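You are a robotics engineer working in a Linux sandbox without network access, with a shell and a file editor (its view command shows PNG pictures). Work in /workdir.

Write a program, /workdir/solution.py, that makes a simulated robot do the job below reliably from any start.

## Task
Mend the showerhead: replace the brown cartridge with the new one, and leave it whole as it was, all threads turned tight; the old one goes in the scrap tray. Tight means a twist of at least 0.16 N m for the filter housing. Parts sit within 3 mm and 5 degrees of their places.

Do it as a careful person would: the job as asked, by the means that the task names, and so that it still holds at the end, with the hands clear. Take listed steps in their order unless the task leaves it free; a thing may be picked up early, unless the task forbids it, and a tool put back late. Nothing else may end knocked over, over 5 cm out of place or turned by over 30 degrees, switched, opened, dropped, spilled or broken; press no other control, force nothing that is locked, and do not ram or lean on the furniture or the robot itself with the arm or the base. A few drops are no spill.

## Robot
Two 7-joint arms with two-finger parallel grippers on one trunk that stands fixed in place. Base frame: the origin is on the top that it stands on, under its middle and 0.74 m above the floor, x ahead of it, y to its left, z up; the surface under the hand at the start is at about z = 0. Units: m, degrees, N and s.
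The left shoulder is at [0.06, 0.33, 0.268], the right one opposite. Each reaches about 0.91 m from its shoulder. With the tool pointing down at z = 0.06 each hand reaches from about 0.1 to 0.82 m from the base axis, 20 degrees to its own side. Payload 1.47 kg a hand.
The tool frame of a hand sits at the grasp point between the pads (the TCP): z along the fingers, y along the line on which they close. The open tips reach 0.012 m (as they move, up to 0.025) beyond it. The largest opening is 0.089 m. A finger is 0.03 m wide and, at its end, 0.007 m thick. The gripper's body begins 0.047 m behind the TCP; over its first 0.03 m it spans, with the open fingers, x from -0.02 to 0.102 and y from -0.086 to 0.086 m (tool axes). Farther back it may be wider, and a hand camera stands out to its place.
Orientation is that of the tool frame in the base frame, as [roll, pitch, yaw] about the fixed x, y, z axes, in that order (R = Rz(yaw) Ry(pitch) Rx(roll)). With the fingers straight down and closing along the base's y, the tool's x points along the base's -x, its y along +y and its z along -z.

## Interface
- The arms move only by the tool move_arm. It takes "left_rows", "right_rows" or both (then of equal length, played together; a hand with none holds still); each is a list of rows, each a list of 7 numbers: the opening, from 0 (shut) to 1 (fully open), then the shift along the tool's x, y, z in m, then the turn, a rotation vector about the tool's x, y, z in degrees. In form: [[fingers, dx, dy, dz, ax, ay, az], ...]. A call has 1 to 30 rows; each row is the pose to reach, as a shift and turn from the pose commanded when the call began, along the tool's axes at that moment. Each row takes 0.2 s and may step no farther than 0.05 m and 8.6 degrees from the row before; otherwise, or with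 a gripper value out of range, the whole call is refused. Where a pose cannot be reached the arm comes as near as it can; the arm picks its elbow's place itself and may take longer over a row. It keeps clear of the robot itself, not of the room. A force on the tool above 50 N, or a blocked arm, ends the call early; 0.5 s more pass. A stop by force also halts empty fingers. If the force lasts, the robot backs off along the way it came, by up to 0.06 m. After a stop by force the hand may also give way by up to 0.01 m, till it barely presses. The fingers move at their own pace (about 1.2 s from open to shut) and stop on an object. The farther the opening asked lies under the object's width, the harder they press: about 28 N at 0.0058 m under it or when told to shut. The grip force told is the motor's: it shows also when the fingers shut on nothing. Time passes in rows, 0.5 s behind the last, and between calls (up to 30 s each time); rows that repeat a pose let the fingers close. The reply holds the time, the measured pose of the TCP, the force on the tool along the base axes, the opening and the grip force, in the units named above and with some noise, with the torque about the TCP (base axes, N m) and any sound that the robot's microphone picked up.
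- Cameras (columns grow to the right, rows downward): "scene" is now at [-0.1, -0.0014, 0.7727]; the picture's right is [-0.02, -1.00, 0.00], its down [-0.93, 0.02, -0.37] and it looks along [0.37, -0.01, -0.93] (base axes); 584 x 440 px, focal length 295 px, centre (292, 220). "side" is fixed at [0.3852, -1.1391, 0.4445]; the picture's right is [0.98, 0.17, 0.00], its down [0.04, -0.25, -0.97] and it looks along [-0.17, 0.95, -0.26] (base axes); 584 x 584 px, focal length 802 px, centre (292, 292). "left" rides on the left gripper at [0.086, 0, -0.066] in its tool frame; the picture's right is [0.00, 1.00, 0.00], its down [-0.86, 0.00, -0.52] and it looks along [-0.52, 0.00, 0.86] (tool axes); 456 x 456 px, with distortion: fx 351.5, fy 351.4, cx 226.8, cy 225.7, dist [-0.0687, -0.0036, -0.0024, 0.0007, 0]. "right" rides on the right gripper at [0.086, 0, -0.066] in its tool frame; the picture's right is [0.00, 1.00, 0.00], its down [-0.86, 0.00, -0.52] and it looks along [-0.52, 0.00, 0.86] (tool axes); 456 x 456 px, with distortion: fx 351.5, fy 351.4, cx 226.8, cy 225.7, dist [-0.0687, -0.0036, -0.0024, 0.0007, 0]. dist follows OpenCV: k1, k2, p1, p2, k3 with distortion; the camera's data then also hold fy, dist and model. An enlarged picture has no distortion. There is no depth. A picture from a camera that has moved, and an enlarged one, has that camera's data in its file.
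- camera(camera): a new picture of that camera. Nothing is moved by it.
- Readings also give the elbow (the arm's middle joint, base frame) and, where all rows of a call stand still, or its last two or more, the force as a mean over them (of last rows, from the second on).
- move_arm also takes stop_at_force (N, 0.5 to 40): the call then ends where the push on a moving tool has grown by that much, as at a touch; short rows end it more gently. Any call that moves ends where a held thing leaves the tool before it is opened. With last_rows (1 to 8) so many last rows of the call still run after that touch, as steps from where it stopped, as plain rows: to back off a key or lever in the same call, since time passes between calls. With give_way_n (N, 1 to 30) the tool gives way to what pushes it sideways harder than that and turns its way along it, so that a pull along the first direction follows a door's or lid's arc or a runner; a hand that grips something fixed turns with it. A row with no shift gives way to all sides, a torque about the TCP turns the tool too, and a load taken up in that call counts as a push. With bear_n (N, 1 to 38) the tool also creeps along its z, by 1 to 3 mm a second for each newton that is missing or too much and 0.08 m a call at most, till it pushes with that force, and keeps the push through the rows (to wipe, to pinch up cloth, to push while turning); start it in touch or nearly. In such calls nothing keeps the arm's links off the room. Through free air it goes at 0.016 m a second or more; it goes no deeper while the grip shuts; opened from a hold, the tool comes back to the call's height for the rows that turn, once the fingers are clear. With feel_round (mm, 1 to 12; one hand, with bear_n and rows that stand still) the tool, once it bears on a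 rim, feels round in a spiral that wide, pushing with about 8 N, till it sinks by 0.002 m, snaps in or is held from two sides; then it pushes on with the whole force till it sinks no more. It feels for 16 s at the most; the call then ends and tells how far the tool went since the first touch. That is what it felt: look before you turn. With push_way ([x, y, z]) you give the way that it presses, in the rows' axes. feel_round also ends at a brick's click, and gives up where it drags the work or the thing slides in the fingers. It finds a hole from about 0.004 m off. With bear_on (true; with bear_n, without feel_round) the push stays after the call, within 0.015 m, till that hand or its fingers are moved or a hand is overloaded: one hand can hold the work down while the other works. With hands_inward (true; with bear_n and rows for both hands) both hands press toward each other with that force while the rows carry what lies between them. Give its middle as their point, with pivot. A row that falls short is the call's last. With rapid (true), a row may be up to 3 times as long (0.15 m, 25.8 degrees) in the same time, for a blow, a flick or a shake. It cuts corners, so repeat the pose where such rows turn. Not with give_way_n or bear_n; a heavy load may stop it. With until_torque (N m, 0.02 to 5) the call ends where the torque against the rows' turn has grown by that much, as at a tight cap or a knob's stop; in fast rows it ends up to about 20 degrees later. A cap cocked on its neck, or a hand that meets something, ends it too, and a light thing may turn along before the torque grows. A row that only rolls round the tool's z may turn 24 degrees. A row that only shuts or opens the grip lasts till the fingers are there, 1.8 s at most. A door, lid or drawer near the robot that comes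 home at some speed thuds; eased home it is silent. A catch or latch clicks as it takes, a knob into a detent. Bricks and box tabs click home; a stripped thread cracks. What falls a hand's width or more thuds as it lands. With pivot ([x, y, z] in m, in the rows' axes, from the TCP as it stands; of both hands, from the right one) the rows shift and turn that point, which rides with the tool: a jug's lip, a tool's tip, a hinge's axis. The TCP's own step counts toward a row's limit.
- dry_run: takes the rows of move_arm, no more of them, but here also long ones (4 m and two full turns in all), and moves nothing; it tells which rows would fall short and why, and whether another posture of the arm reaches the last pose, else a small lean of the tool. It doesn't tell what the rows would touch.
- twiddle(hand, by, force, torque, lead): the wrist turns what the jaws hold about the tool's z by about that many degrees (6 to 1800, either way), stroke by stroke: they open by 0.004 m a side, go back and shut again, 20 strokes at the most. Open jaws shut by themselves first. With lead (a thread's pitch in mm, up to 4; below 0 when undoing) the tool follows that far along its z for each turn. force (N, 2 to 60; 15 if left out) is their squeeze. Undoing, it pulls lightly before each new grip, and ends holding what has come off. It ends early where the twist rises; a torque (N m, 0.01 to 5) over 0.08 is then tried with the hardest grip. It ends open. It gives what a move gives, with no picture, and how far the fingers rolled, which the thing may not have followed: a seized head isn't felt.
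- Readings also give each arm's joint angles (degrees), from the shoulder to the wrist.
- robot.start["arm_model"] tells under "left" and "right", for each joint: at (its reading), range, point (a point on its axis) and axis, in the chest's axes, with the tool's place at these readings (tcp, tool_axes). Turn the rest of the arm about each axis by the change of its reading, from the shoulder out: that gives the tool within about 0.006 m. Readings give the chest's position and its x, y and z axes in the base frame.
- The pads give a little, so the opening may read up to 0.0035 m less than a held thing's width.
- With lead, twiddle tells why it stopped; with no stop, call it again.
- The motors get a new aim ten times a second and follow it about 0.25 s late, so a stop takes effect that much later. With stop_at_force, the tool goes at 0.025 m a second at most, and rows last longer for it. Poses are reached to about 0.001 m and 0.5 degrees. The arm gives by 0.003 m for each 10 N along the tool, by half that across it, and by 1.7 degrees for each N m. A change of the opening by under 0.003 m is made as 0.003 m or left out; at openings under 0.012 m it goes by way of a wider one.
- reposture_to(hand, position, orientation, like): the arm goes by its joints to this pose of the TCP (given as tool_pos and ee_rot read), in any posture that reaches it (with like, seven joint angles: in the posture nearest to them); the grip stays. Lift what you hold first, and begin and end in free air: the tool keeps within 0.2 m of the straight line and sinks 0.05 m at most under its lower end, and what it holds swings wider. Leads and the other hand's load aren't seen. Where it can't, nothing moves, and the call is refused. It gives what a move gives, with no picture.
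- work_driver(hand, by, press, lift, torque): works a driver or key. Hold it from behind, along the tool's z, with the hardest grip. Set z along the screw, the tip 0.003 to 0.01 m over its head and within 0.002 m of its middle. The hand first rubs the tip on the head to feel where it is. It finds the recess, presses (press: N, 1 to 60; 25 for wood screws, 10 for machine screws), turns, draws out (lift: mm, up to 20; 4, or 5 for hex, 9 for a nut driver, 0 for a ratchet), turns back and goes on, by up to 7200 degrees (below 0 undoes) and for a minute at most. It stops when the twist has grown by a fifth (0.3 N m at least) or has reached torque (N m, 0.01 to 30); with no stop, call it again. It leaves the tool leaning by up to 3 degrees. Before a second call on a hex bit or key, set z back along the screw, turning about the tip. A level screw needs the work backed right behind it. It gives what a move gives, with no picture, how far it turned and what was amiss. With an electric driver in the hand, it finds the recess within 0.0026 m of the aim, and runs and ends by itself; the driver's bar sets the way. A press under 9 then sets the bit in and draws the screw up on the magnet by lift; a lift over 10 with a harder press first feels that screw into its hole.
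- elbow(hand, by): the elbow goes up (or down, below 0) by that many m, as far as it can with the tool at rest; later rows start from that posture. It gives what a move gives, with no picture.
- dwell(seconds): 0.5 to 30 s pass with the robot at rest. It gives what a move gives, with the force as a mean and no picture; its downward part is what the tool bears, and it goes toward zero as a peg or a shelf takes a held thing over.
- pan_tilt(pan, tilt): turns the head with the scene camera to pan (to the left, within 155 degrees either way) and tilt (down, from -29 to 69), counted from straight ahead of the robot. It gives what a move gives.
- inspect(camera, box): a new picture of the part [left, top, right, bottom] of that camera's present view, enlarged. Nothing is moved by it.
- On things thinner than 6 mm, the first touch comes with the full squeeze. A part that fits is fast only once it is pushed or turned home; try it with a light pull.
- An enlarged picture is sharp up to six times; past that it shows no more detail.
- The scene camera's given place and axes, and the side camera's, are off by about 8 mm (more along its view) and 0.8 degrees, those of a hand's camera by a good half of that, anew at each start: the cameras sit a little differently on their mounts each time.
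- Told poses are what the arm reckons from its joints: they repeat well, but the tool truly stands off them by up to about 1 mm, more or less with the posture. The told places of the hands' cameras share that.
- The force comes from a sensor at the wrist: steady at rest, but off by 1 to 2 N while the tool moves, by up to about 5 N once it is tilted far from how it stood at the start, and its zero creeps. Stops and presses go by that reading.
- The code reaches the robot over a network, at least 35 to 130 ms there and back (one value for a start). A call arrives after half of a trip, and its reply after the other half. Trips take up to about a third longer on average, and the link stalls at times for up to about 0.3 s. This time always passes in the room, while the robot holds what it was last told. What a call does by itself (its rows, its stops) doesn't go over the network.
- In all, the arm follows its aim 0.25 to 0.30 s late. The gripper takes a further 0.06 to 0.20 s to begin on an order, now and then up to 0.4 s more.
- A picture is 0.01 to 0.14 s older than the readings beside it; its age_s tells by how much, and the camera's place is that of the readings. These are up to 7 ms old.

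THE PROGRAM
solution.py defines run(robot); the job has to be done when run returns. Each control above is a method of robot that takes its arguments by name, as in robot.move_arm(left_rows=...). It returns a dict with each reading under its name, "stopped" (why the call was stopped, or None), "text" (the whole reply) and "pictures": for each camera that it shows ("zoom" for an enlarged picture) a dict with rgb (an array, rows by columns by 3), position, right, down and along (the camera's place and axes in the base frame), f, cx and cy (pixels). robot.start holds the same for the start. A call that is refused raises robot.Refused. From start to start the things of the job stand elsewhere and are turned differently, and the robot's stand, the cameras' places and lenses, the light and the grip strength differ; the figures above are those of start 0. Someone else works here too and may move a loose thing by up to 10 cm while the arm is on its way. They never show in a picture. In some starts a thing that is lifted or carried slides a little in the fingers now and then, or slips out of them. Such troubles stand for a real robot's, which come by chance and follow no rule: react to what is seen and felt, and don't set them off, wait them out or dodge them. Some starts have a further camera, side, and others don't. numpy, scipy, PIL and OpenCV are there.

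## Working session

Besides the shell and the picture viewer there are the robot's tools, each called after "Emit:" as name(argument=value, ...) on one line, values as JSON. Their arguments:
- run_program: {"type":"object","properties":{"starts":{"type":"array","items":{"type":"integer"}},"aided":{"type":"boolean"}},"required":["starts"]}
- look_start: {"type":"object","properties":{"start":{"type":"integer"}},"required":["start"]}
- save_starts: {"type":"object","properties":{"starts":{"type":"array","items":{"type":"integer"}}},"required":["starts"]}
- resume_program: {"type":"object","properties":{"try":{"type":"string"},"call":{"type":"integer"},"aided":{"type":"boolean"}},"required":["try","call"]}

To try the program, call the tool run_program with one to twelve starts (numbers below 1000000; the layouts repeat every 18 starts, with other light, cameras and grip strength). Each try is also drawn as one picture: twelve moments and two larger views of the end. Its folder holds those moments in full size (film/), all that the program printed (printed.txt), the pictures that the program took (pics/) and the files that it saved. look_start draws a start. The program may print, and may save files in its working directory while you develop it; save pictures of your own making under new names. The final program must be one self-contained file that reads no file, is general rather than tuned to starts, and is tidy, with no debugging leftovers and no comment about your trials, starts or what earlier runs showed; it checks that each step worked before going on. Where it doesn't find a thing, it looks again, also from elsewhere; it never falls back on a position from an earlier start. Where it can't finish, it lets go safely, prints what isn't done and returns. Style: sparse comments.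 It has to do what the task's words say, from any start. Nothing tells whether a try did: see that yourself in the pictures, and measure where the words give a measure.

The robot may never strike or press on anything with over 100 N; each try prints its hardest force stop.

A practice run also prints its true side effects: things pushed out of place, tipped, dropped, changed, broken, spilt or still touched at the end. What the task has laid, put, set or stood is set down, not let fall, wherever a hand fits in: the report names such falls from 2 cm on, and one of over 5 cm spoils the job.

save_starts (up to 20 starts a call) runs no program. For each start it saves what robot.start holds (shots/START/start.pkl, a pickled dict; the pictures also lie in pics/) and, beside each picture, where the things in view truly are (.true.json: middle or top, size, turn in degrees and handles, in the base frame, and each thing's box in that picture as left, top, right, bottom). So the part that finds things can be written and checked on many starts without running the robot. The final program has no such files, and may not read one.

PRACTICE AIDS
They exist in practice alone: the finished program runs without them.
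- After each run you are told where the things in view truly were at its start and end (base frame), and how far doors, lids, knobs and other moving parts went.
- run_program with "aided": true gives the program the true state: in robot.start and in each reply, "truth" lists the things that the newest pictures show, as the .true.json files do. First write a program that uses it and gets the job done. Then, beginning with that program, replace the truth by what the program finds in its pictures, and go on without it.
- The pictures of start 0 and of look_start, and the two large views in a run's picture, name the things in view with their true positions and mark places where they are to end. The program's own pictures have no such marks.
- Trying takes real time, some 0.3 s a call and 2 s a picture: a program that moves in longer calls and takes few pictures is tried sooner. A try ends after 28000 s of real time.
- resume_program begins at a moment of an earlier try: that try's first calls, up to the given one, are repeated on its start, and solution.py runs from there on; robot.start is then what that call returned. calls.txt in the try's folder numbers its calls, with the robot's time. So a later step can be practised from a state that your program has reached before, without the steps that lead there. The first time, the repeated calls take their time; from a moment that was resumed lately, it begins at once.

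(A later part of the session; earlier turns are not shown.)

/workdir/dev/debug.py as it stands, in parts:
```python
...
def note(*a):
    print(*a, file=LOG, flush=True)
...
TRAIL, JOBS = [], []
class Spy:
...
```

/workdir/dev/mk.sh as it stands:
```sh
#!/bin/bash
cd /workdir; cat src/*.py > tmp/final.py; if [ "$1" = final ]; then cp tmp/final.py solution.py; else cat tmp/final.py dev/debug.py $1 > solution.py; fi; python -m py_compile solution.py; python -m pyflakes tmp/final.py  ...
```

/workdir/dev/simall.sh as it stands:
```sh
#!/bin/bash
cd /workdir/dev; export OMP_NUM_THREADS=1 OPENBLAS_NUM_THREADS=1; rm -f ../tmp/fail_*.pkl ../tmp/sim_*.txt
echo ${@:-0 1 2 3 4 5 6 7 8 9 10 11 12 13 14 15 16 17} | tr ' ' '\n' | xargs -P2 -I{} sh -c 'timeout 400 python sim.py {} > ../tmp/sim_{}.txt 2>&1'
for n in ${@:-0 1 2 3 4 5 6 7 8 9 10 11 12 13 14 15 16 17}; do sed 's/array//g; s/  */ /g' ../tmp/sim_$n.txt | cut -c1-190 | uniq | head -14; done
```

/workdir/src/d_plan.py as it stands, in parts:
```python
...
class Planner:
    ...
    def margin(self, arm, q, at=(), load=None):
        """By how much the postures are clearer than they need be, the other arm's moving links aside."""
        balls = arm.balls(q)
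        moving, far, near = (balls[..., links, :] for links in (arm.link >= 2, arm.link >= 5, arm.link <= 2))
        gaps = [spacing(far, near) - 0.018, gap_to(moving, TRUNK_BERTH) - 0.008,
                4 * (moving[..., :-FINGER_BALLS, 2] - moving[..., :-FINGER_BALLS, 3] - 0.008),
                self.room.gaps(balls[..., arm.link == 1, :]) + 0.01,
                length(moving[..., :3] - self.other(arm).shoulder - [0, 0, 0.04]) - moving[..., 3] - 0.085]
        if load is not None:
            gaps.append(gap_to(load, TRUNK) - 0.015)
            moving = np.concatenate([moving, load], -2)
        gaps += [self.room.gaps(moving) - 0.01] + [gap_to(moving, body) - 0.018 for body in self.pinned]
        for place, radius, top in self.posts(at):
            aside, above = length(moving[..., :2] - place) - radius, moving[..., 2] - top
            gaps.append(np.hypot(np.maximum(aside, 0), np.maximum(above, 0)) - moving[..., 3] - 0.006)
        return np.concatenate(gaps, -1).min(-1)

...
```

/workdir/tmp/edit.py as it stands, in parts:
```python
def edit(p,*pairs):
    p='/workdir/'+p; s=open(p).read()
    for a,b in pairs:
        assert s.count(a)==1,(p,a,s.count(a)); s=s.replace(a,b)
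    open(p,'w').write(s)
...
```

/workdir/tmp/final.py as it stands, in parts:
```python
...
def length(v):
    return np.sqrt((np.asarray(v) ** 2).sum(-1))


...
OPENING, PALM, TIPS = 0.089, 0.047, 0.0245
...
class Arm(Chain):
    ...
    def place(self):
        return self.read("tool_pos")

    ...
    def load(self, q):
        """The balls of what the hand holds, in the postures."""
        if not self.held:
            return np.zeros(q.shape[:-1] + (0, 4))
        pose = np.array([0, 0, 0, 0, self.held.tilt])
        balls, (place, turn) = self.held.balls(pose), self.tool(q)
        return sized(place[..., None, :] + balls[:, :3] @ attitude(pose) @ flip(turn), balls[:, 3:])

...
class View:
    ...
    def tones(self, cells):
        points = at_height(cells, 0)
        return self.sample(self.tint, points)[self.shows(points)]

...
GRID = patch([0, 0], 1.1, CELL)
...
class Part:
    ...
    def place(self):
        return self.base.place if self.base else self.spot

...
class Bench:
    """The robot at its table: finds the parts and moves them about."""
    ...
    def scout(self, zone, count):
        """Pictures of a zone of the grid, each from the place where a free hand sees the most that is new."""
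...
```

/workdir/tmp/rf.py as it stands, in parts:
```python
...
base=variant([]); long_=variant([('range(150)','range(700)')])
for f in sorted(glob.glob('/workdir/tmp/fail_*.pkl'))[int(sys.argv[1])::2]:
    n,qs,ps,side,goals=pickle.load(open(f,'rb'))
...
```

View /workdir/runs/037_start41/pics/000_side.png

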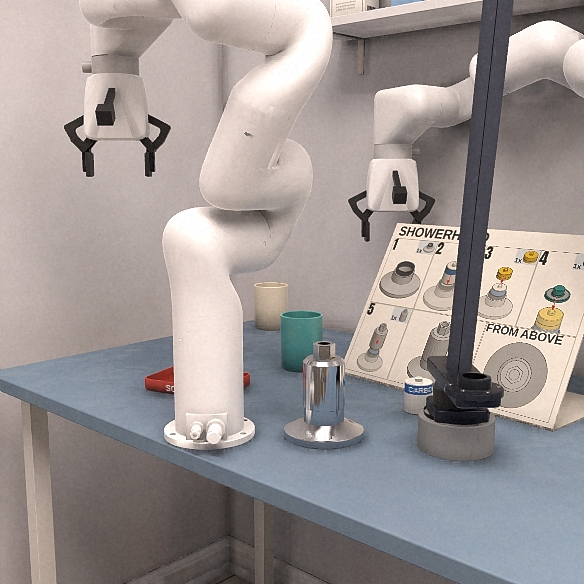

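```bash
cd /workdir; python - <<'E'
import sys; sys.path.insert(0,'/workdir/tmp'); from edit import *
edit('src/d_plan.py',('arm.link == 1, :]) + 0.01,','arm.link == 1, :]) + 0.002,'))
E
cat > dev/drop.py <<'E'

# ---- practice only: let parts fall on purpose, to exercise the recovery
import os
RNG = np.random.default_rng(int(abs(hash(str(time.time()) + str(os.getpid()))) % 2 ** 31))
class Done(Exception): pass
DROP = dict(rows=None, held=None, count={})
def wanted(part, to_head):
    return True
_getattr = Spy.__getattr__
def spy_getattr(s, name):
    call = _getattr(s, name)
    if name != "move_arm" or not JOBS: return call
    def move(**k):
        arm = next((a for a in JOBS[0].arms if a.held and a.side + "_rows" in k), None)
        if not arm: return call(**k)
        if DROP["held"] is not arm.held:
            DROP.update(held=arm.held, z=arm.place[2], rows=int(RNG.integers(0, 22)) if wanted(arm.held.part, arm.held.part.base is None) else None)
        rows = k[arm.side + "_rows"]
        for i, row in enumerate(rows):
            if DROP["rows"] is None or "stop_at_force" in k: break
            z = (arm.place + arm.aim @ row[1:4])[2]
            if z > DROP["z"] + 0.035 or (z - arm.held.hold > 0.085 and not isinstance(arm.held.part, Head) and arm.held.part.place is None):
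                DROP["rows"] -= 1
                if DROP["rows"] < 0:
                    DROP["rows"] = None; name = arm.held.part.name
                    DROP["count"][name] = DROP["count"].get(name, 0) + 1
                    k[arm.side + "_rows"] = rows[:i] + [[(arm.held.part.width + 0.008) / OPENING, *r[1:]] for r in rows[i:i + 3]]
                    call(**k)
                    r = call(**{arm.side + "_rows": [[arm.opening / OPENING, 0, 0, 0, 0, 0, 0]] * 4})
                    note("#%d DROPPED" % s.n, name)
                    return r | dict(stopped="dropped")
        return call(**k)
    return move
Spy.__getattr__ = spy_getattr
E
cat > dev/drop1.py <<'E'
TARGET = {}
def wanted(part, to_head):
    name = TARGET.setdefault("name", str(RNG.choice(["filter housing"] * 4 + ["vitamin cartridge"] * 4 + ["brown cartridge"] * 2)))
    return part.name == name or len(DROP["count"]) and part.name != "spray head"
_recover = Bench.recover
def recover(self):
    lost = [(a, a.held.part) for a in self.arms if a.held and not a.holds]
    _recover(self)
    for arm, part in lost:
        views, truths = [], {}
        for v in self.scout(self.room.top & (length(GRID - arm.place[:2]) < 0.16), 5):
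            views.append(v); truths |= {t["name"]: t for t in SPY.rd["truth"] if "centre" in t}
        t, st, h = truths.get(part.name), truths.get("strainer"), truths.get("spray head")
        apart = part is self.vitamin and t and st and math.dist(t["centre"], st["centre"]) > 0.017
        _say("FELL", part.name, t and (t["centre"], t["tilt"], t["foot_top_z"]), "from head", t and h and round(math.dist(t["centre"][:2], h["centre"][:2]), 3), "strainer", part is self.vitamin and st and (st["centre"], st["tilt"]))
        n = sum(DROP["count"].values())
        pickle.dump(dict(part=part.name, hand=arm.place, truths=truths, parts={p.name: (p.place, p.foot, p.base and p.base.name) for p in self.parts}, room=vars(self.room) | dict(distance=None),
                         views=[dict(rgb=v.rgb, hidden=np.packbits(v.hidden > 0.5), cam=(v.name, v.lens, v.place, v.axes), tone=self.tones.get(v.name)) for v in views]), open(f"fell{n}.pkl", "wb"))
        if not t or t["tilt"] > 5 or t["foot_top_z"][0] > 0.003 or apart or n >= 6:
            raise Done
Bench.recover = recover
_say0 = _say
def _say(*a, **k):
    if "Done" not in str(a) and "Trying" not in str(a): _say0(*a, **k)
E
dev/simall.sh 5 8; cat dev/drop.py dev/drop1.py > tmp/x.py; dev/mk.sh tmp/x.py
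```

```text
== layout 5
 bench None [0.049 0.172]
 transfer filter housing ('right', ([0.28, 0.19]), 'tilt', 0, '', 'ease 0.014') 9.7s
 transfer brown cartridge ('right', 'scrap tray', 'tilt', 15.0, 'swing', 'ease 0.004') 0.2s
 route left None 3.6s [-65. 51. 109. 150. -12. 85. 60.] [[113. -26. -95. 85. -18. 97. 60.]] 7
 route left 4 2.3s [-119. 32. 111. 119. -24. 84. 36.] [[-43. 49. 125. 146. -40. 72. -96.]] 1
 route left 9 1.9s [-43. 48. 125. 146. -40. 72. -96.] [[-149. 44. -144. 153. -154. -67. -96.]] 1
 done 74s
== layout 8
 transfer new cartridge ('left', ([ 0.04, -0.14]), 'tilt', 15, '', 'ease 0.004') 20.0s
 bench None [0.112 0.174]
 transfer filter housing ('right', ([-0.05, 0.16]), 'tilt', 0, '', 'ease 0.008') 17.4s
 route left None 3.5s [-112. 25. 132. 151. 9. 83. 36.] [[ 71. -26. -61. 96. -39. 95. 84.]] 12
 transfer new cartridge ('left', ([0.25, 0.19]), 'tilt', 15, '', 'ease 0.004') 8.8s
 route right None 3.5s [ 65. 52. 12. 51. -1. 66. 144.] [[ -62. -18. -134. 84. -41. 92. 108.]] 12
 transfer new cartridge ('left', ([0.25, 0.19]), 'tilt', 15, '', 'ease 0.004') 6.3s
 route right 4 1.6s [-38. -18. 117. 112. 19. 61. -97.] [[ 32. 39. 85. 111. -42. 71. -96.]] 1
 done 97s
1669 tmp/final.py
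```

Emit:
run_program(starts=[57,60,61,63,65,70,71,75,78,79,81,88], aided=true)

```text
start 57: the program ran to its end; ended at 316 s after 209 calls; force stops 0; side effects: none; picture: runs/039_start57/film.png
truly, at the start (base frame, m): spray head middle [0.109, -0.151, 0.028], turned -122.0 degrees; new cartridge middle [0.254, -0.403, 0.027], turned 122.0 degrees; filter housing middle [0.109, -0.151, 0.088], turned -122.0 degrees; scrap tray top [0.211, 0.051, 0.004], turned -57.0 degrees; pen pot middle [0.365, 0.03, 0.05], turned -97.0 degrees; leaflet middle [0.469, -0.258, 0.133], turned -96.0 degrees; scrap tray middle [0.211, 0.051, 0.011], turned -57.0 degrees; face tissues box middle [0.585, -0.83, 0.06], turned -81.0 degrees
truly, at the end (base frame, m): spray head middle [0.11, -0.151, 0.028], turned -110.0 degrees; new cartridge middle [0.254, -0.403, 0.027], turned 122.0 degrees; vitamin cartridge middle [0.109, -0.152, 0.084], turned -111.0 degrees; strainer middle [0.11, -0.151, 0.098], turned -107.0 degrees; filter housing middle [0.218, -0.259, 0.044], turned 4.0 degrees; brown cartridge middle [0.11, -0.151, 0.051], turned -110.0 degrees; scrap tray top [0.211, 0.051, 0.004], turned -57.0 degrees; face tissues box middle [0.585, -0.83, 0.06], turned -81.0 degrees; pen pot middle [0.365, 0.03, 0.05], turned -97.0 degrees; leaflet middle [0.469, -0.258, 0.133], turned -96.0 degrees; scrap tray middle [0.211, 0.051, 0.011], turned -57.0 degrees
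FELL vitamin cartridge ([0.109, -0.152, 0.084], 0, [0.072, 0.096]) from head 0.001 strainer ([0.11, -0.151, 0.098], 0)

start 60: the program ran to its end; ended at 660 s after 451 calls; force stops 0; side effects: none; picture: runs/039_start60/film.png
truly, at the start (base frame, m): spray head middle [0.181, -0.111, 0.028], turned -30.0 degrees; new cartridge middle [0.183, -0.36, 0.027], turned -92.0 degrees; filter housing middle [0.181, -0.111, 0.088], turned -30.0 degrees; scrap tray top [0.125, 0.106, 0.004], turned -95.0 degrees; leaflet middle [0.471, -0.222, 0.133], turned -98.0 degrees; pen pot middle [0.365, 0.13, 0.05], turned -97.0 degrees; face tissues box middle [0.585, -0.73, 0.06], turned -81.0 degrees
truly, at the end (base frame, m): spray head middle [0.181, -0.11, 0.028], turned -26.0 degrees; new cartridge middle [0.215, -0.319, 0.021], turned -164.0 degrees; vitamin cartridge middle [0.039, -0.169, 0.012], turned -63.0 degrees; strainer middle [0.039, -0.169, 0.026], turned -63.0 degrees; filter housing middle [0.25, -0.229, 0.044], turned 156.0 degrees; brown cartridge middle [0.127, 0.106, 0.031], turned 45.0 degrees; scrap tray top [0.125, 0.106, 0.004], turned -95.0 degrees; pen pot middle [0.365, 0.13, 0.05], turned -97.0 degrees; leaflet middle [0.471, -0.222, 0.133], turned -98.0 degrees; scrap tray middle [0.125, 0.106, 0.011], turned -95.0 degrees
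FELL new cartridge ([0.181, -0.402, 0.027], 0, [0.0, 0.054]) from head 0.292 strainer False
FELL new cartridge ([0.246, -0.431, 0.027], 0, [0.0, 0.054]) from head 0.328 strainer False
FELL new cartridge ([0.215, -0.319, 0.021], 90, [-0.008, 0.05]) from head 0.212 strainer False

start 61: the program ran to its end; ended at 289 s after 185 calls; force stops 0; side effects: sf housing on the floor; picture: runs/039_start61/film.png
truly, at the start (base frame, m): spray head middle [0.128, 0.04, 0.028], turned 108.0 degrees; new cartridge middle [0.046, 0.152, 0.027], turned -88.0 degrees; filter housing middle [0.128, 0.04, 0.088], turned 108.0 degrees; scrap tray top [0.079, -0.189, 0.004], turned 87.0 degrees
truly, at the end (base frame, m): spray head middle [0.127, 0.04, 0.028], turned 114.0 degrees; new cartridge middle [0.046, 0.152, 0.027], turned -88.0 degrees; vitamin cartridge middle [0.127, 0.04, 0.084], turned 114.0 degrees; strainer middle [0.127, 0.04, 0.098], turned 114.0 degrees; filter housing middle [0.337, -0.031, -0.711], turned 50.0 degrees; brown cartridge middle [0.127, 0.04, 0.051], turned 114.0 degrees; scrap tray top [0.079, -0.189, 0.004], turned 87.0 degrees; scrap tray middle [0.079, -0.189, 0.011], turned 87.0 degrees; pen pot middle [-0.115, -0.18, 0.05], turned 83.0 degrees
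FELL filter housing ([0.337, -0.031, -0.711], 90, [-0.751, -0.671]) from head 0.222 strainer False

start 63: the program ran to its end; ended at 294 s after 161 calls; force stops 0; side effects: sf housing on the floor; picture: runs/039_start63/film.png
truly, at the start (base frame, m): spray head middle [0.157, -0.002, 0.028], turned 125.0 degrees; new cartridge middle [0.073, 0.169, 0.027], turned 23.0 degrees; filter housing middle [0.157, -0.002, 0.088], turned 125.0 degrees; scrap tray top [0.034, -0.188, 0.004], turned 90.0 degrees
truly, at the end (base frame, m): spray head middle [0.156, -0.002, 0.028], turned 131.0 degrees; new cartridge middle [0.073, 0.169, 0.027], turned 23.0 degrees; vitamin cartridge middle [0.156, -0.002, 0.084], turned 131.0 degrees; strainer middle [0.157, -0.002, 0.098], turned 131.0 degrees; filter housing middle [0.528, -0.442, -0.711], turned -140.0 degrees; brown cartridge middle [0.156, -0.002, 0.051], turned 131.0 degrees; scrap tray top [0.034, -0.188, 0.004], turned 90.0 degrees
FELL filter housing ([0.528, -0.442, -0.711], 90, [-0.75, -0.672]) from head 0.576 strainer False

start 65: the program ran to its end; ended at 401 s after 237 calls; force stops 0; side effects: none; picture: runs/039_start65/film.png
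truly, at the start (base frame, m): spray head middle [0.161, -0.027, 0.028], turned -90.0 degrees; new cartridge middle [0.182, -0.245, 0.027], turned -173.0 degrees; filter housing middle [0.161, -0.027, 0.088], turned -90.0 degrees; scrap tray top [0.227, 0.148, 0.004], turned -90.0 degrees; leaflet middle [0.473, -0.22, 0.133], turned -108.0 degrees; pen pot middle [0.365, 0.13, 0.05], turned -97.0 degrees; scrap tray middle [0.227, 0.148, 0.011], turned -90.0 degrees; pen pot middle [0.585, 0.43, 0.05], turned -99.0 degrees
truly, at the end (base frame, m): spray head middle [0.161, -0.028, 0.028], turned -75.0 degrees; new cartridge middle [0.182, -0.245, 0.027], turned -173.0 degrees; vitamin cartridge middle [0.224, -0.124, 0.012], turned -75.0 degrees; strainer middle [0.291, -0.138, 0.008], turned -157.0 degrees; filter housing middle [0.068, -0.141, 0.044], turned 115.0 degrees; brown cartridge middle [0.161, -0.028, 0.051], turned -75.0 degrees; scrap tray top [0.227, 0.148, 0.004], turned -90.0 degrees; leaflet middle [0.473, -0.22, 0.133], turned -108.0 degrees; scrap tray middle [0.227, 0.148, 0.011], turned -90.0 degrees; pen pot middle [0.365, 0.13, 0.05], turned -97.0 degrees
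FELL vitamin cartridge ([0.214, -0.093, 0.012], 0, [0.0, 0.024]) from head 0.084 strainer ([0.214, -0.093, 0.026], 0)
FELL vitamin cartridge ([0.224, -0.124, 0.012], 0, [0.0, 0.024]) from head 0.115 strainer ([0.291, -0.138, 0.008], 180)

start 70: the program ran to its end; ended at 253 s after 164 calls; force stops 0; side effects: none; picture: runs/039_start70/film.png
truly, at the start (base frame, m): spray head middle [0.214, 0.213, 0.028], turned -123.0 degrees; new cartridge middle [0.158, -0.033, 0.027], turned -68.0 degrees; filter housing middle [0.214, 0.213, 0.088], turned -123.0 degrees; scrap tray top [0.181, 0.484, 0.004], turned -65.0 degrees; leaflet middle [0.461, 0.244, 0.133], turned -91.0 degrees; pen pot middle [0.365, 0.53, 0.05], turned -97.0 degrees; scrap tray middle [0.181, 0.484, 0.011], turned -65.0 degrees
truly, at the end (base frame, m): spray head middle [0.214, 0.213, 0.028], turned -113.0 degrees; new cartridge middle [0.158, -0.033, 0.027], turned -68.0 degrees; vitamin cartridge middle [0.213, 0.212, 0.084], turned -113.0 degrees; strainer middle [0.213, 0.212, 0.098], turned -113.0 degrees; filter housing middle [0.273, 0.488, 0.028], turned -164.0 degrees; brown cartridge middle [0.214, 0.213, 0.051], turned -113.0 degrees; scrap tray top [0.179, 0.484, 0.004], turned -65.0 degrees; leaflet middle [0.461, 0.244, 0.133], turned -91.0 degrees; scrap tray middle [0.179, 0.484, 0.011], turned -65.0 degrees; pen pot middle [0.366, 0.531, 0.05], turned -97.0 degrees
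FELL filter housing ([0.273, 0.488, 0.028], 90, [-0.006, 0.063]) from head 0.281 strainer False

start 71: the program ran to its end; ended at 309 s after 204 calls; force stops 0; side effects: none; picture: runs/039_start71/film.png
truly, at the start (base frame, m): spray head middle [0.079, 0.144, 0.028], turned -123.0 degrees; new cartridge middle [0.216, 0.087, 0.027], turned 152.0 degrees; filter housing middle [0.079, 0.144, 0.088], turned -123.0 degrees; scrap tray top [0.219, 0.329, 0.004], turned -38.0 degrees; leaflet middle [0.474, 0.186, 0.133], turned -89.0 degrees; pen pot middle [0.365, 0.53, 0.05], turned -97.0 degrees; scrap tray middle [0.219, 0.329, 0.011], turned -38.0 degrees; face tissues box middle [0.585, -0.33, 0.06], turned -81.0 degrees
truly, at the end (base frame, m): spray head middle [0.081, 0.146, 0.028], turned -104.0 degrees; new cartridge middle [0.216, 0.087, 0.027], turned 152.0 degrees; vitamin cartridge middle [0.19, 0.191, 0.012], turned -93.0 degrees; strainer middle [0.24, 0.2, 0.008], turned -140.0 degrees; filter housing middle [0.189, -0.049, 0.044], turned -11.0 degrees; brown cartridge middle [0.081, 0.146, 0.051], turned -104.0 degrees; scrap tray top [0.219, 0.329, 0.004], turned -38.0 degrees; leaflet middle [0.474, 0.186, 0.133], turned -89.0 degrees; scrap tray middle [0.219, 0.329, 0.011], turned -38.0 degrees
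FELL vitamin cartridge ([0.19, 0.191, 0.012], 0, [0.0, 0.024]) from head 0.118 strainer ([0.24, 0.2, 0.008], 0)

start 75: the program ran to its end; ended at 391 s after 263 calls; force stops 0; side effects: none; picture: runs/039_start75/film.png
truly, at the start (base frame, m): spray head middle [0.109, -0.151, 0.028], turned -122.0 degrees; new cartridge middle [0.254, -0.403, 0.027], turned 122.0 degrees; filter housing middle [0.109, -0.151, 0.088], turned -122.0 degrees; scrap tray top [0.211, 0.051, 0.004], turned -57.0 degrees; leaflet middle [0.469, -0.258, 0.133], turned -96.0 degrees; pen pot middle [0.365, 0.03, 0.05], turned -97.0 degrees; scrap tray middle [0.211, 0.051, 0.011], turned -57.0 degrees
truly, at the end (base frame, m): spray head middle [0.11, -0.151, 0.028], turned -113.0 degrees; new cartridge middle [0.254, -0.403, 0.027], turned 122.0 degrees; vitamin cartridge middle [0.22, -0.17, 0.012], turned -161.0 degrees; strainer middle [0.22, -0.17, 0.026], turned -160.0 degrees; filter housing middle [0.251, -0.26, 0.044], turned 72.0 degrees; brown cartridge middle [0.11, -0.148, 0.077], turned -114.0 degrees; scrap tray top [0.211, 0.051, 0.004], turned -57.0 degrees; leaflet middle [0.469, -0.258, 0.133], turned -96.0 degrees; scrap tray middle [0.211, 0.051, 0.011], turned -57.0 degrees; pen pot middle [0.365, 0.03, 0.05], turned -97.0 degrees
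FELL brown cartridge ([0.11, -0.148, 0.077], 4, [0.048, 0.106]) from head 0.003 strainer False

start 78: the program ran to its end; ended at 309 s after 189 calls; force stops 0; side effects: none; picture: runs/039_start78/film.png
truly, at the start (base frame, m): spray head middle [0.181, -0.111, 0.028], turned -30.0 degrees; new cartridge middle [0.183, -0.36, 0.027], turned -92.0 degrees; filter housing middle [0.181, -0.111, 0.088], turned -30.0 degrees; scrap tray top [0.125, 0.106, 0.004], turned -95.0 degrees; leaflet middle [0.471, -0.222, 0.133], turned -98.0 degrees; pen pot middle [0.365, 0.13, 0.05], turned -97.0 degrees; face tissues box middle [0.585, -0.73, 0.06], turned -81.0 degrees
truly, at the end (base frame, m): spray head middle [0.181, -0.111, 0.028], turned 8.0 degrees; new cartridge middle [0.183, -0.36, 0.027], turned -92.0 degrees; vitamin cartridge middle [0.282, -0.17, 0.021], turned 57.0 degrees; strainer middle [0.347, -0.219, 0.008], turned 159.0 degrees; filter housing middle [0.039, -0.14, 0.044], turned 144.0 degrees; brown cartridge middle [0.181, -0.111, 0.051], turned 8.0 degrees; scrap tray top [0.125, 0.106, 0.004], turned -95.0 degrees; scrap tray middle [0.125, 0.106, 0.011], turned -95.0 degrees; pen pot middle [0.365, 0.13, 0.05], turned -97.0 degrees; leaflet middle [0.471, -0.222, 0.133], turned -98.0 degrees
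FELL vitamin cartridge ([0.282, -0.17, 0.021], 90, [-0.008, 0.05]) from head 0.117 strainer ([0.347, -0.219, 0.008], 180)

start 79: the program ran to its end; ended at 480 s after 320 calls; force stops 0; side effects: none; picture: runs/039_start79/film.png
truly, at the start (base frame, m): spray head middle [0.128, 0.04, 0.028], turned 108.0 degrees; new cartridge middle [0.046, 0.152, 0.027], turned -88.0 degrees; filter housing middle [0.128, 0.04, 0.088], turned 108.0 degrees; scrap tray top [0.079, -0.189, 0.004], turned 87.0 degrees
truly, at the end (base frame, m): spray head middle [0.129, 0.039, 0.028], turned 113.0 degrees; new cartridge middle [0.046, 0.152, 0.027], turned -88.0 degrees; vitamin cartridge middle [0.219, -0.05, 0.012], turned 102.0 degrees; strainer middle [0.219, -0.05, 0.026], turned 102.0 degrees; filter housing middle [0.22, -0.26, 0.044], turned -159.0 degrees; brown cartridge middle [0.128, 0.039, 0.079], turned 116.0 degrees; scrap tray top [0.079, -0.189, 0.004], turned 87.0 degrees; scrap tray middle [0.079, -0.189, 0.011], turned 87.0 degrees; pen pot middle [-0.115, -0.18, 0.05], turned 83.0 degrees; leaflet middle [-0.184, 0.104, 0.133], turned 91.0 degrees
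FELL filter housing ([0.22, -0.051, 0.044], 0, [0.0, 0.087]) from head 0.128 strainer False
FELL brown cartridge ([0.128, 0.039, 0.079], 6, [0.049, 0.109]) from head 0.001 strainer False

start 81: the program ran to its end; ended at 391 s after 205 calls; force stops 0; side effects: sf strainer on the floor; picture: runs/039_start81/film.png
truly, at the start (base frame, m): spray head middle [0.157, -0.002, 0.028], turned 125.0 degrees; new cartridge middle [0.073, 0.169, 0.027], turned 23.0 degrees; filter housing middle [0.157, -0.002, 0.088], turned 125.0 degrees; scrap tray top [0.034, -0.188, 0.004], turned 90.0 degrees
truly, at the end (base frame, m): 
FELL vitamin cartridge None from head None strainer None

start 88: the program ran to its end; ended at 540 s after 379 calls; force stops 0; side effects: none; picture: runs/039_start88/film.png
truly, at the start (base frame, m): spray head middle [0.214, 0.213, 0.028], turned -123.0 degrees; new cartridge middle [0.158, -0.033, 0.027], turned -68.0 degrees; filter housing middle [0.214, 0.213, 0.088], turned -123.0 degrees; leaflet middle [0.461, 0.244, 0.133], turned -91.0 degrees; pen pot middle [0.365, 0.53, 0.05], turned -97.0 degrees; scrap tray middle [0.181, 0.484, 0.011], turned -65.0 degrees
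truly, at the end (base frame, m): spray head middle [0.214, 0.214, 0.028], turned -113.0 degrees; new cartridge middle [0.214, 0.214, 0.051], turned -55.0 degrees; vitamin cartridge middle [0.111, 0.098, 0.012], turned -134.0 degrees; strainer middle [0.107, -0.018, 0.008], turned 133.0 degrees; filter housing middle [0.25, 0.341, 0.044], turned 61.0 degrees; brown cartridge middle [0.181, 0.485, 0.031], turned -101.0 degrees; scrap tray top [0.181, 0.484, 0.004], turned -65.0 degrees; leaflet middle [0.461, 0.244, 0.133], turned -91.0 degrees; pen pot middle [0.365, 0.53, 0.05], turned -97.0 degrees; pen pot middle [0.585, 0.83, 0.05], turned -99.0 degrees; scrap tray middle [0.181, 0.484, 0.011], turned -65.0 degrees
FELL vitamin cartridge ([0.111, 0.098, 0.012], 180, [0.0, 0.024]) from head 0.155 strainer ([0.107, -0.018, 0.008], 0)
```

```bash
cd /workdir; ls runs/039_*/fell*.pkl | tr '\n' ' '; cat > dev/fell.py <<'E'
import pickle,sys,cv2,numpy as np
rows=[]
for a in sys.argv[1:]:
    d=pickle.load(open(f'/workdir/runs/{a}.pkl','rb')); t=d['truths'][d['part']]; ims=[]
    for v in d['views'][:5]:
        name,K,pl,ax=v['cam']; p=K@ax@(np.array(t['centre'])-pl); u,w=(p[:2]/p[2]).astype(int)
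        im=cv2.copyMakeBorder(cv2.cvtColor(v['rgb'],cv2.COLOR_RGB2BGR),400,400,400,400,0)
        u,w=np.clip([u,w],-200,650); im=cv2.resize(im[w+330:w+470,u+330:u+470],(280,280),interpolation=cv2.INTER_CUBIC)
        cv2.putText(im,'%s z%.2f d%.2f'%(a[4:],pl[2],np.linalg.norm(pl[:2]-t['centre'][:2])),(3,12),0,0.4,(0,255,255),1); ims.append(im)
    rows.append(np.hstack(ims+[0*ims[0]]*(5-len(ims))))
cv2.imwrite('/workdir/tmp/v.png',np.vstack(rows))
E
python dev/fell.py 039_start60/fell3 039_start70/fell1 039_start75/fell1 039_start78/fell1
```

```text
runs/039_start57/fell1.pkl runs/039_start60/fell0.pkl runs/039_start61/fell1.pkl runs/039_start63/fell1.pkl runs/039_start65/fell1.pkl runs/039_start65/fell2.pkl runs/039_start70/fell1.pkl runs/039_start71/fell1.pkl runs/039_start75/fell1.pkl runs/039_start78/fell1.pkl runs/039_start79/fell1.pkl runs/039_start79/fell2.pkl runs/039_start81/fell1.pkl runs/039_start88/fell1.pkl Traceback (most recent call last):
  File "/workdir/dev/fell.py", line 4, in <module>
    d=pickle.load(open(f'/workdir/runs/{a}.pkl','rb')); t=d['truths'][d['part']]; ims=[]
                  ~~~~^^^^^^^^^^^^^^^^^^^^^^^^^^^^^^^
FileNotFoundError: [Errno 2] No such file or directory: '/workdir/runs/039_start60/fell3.pkl'
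```

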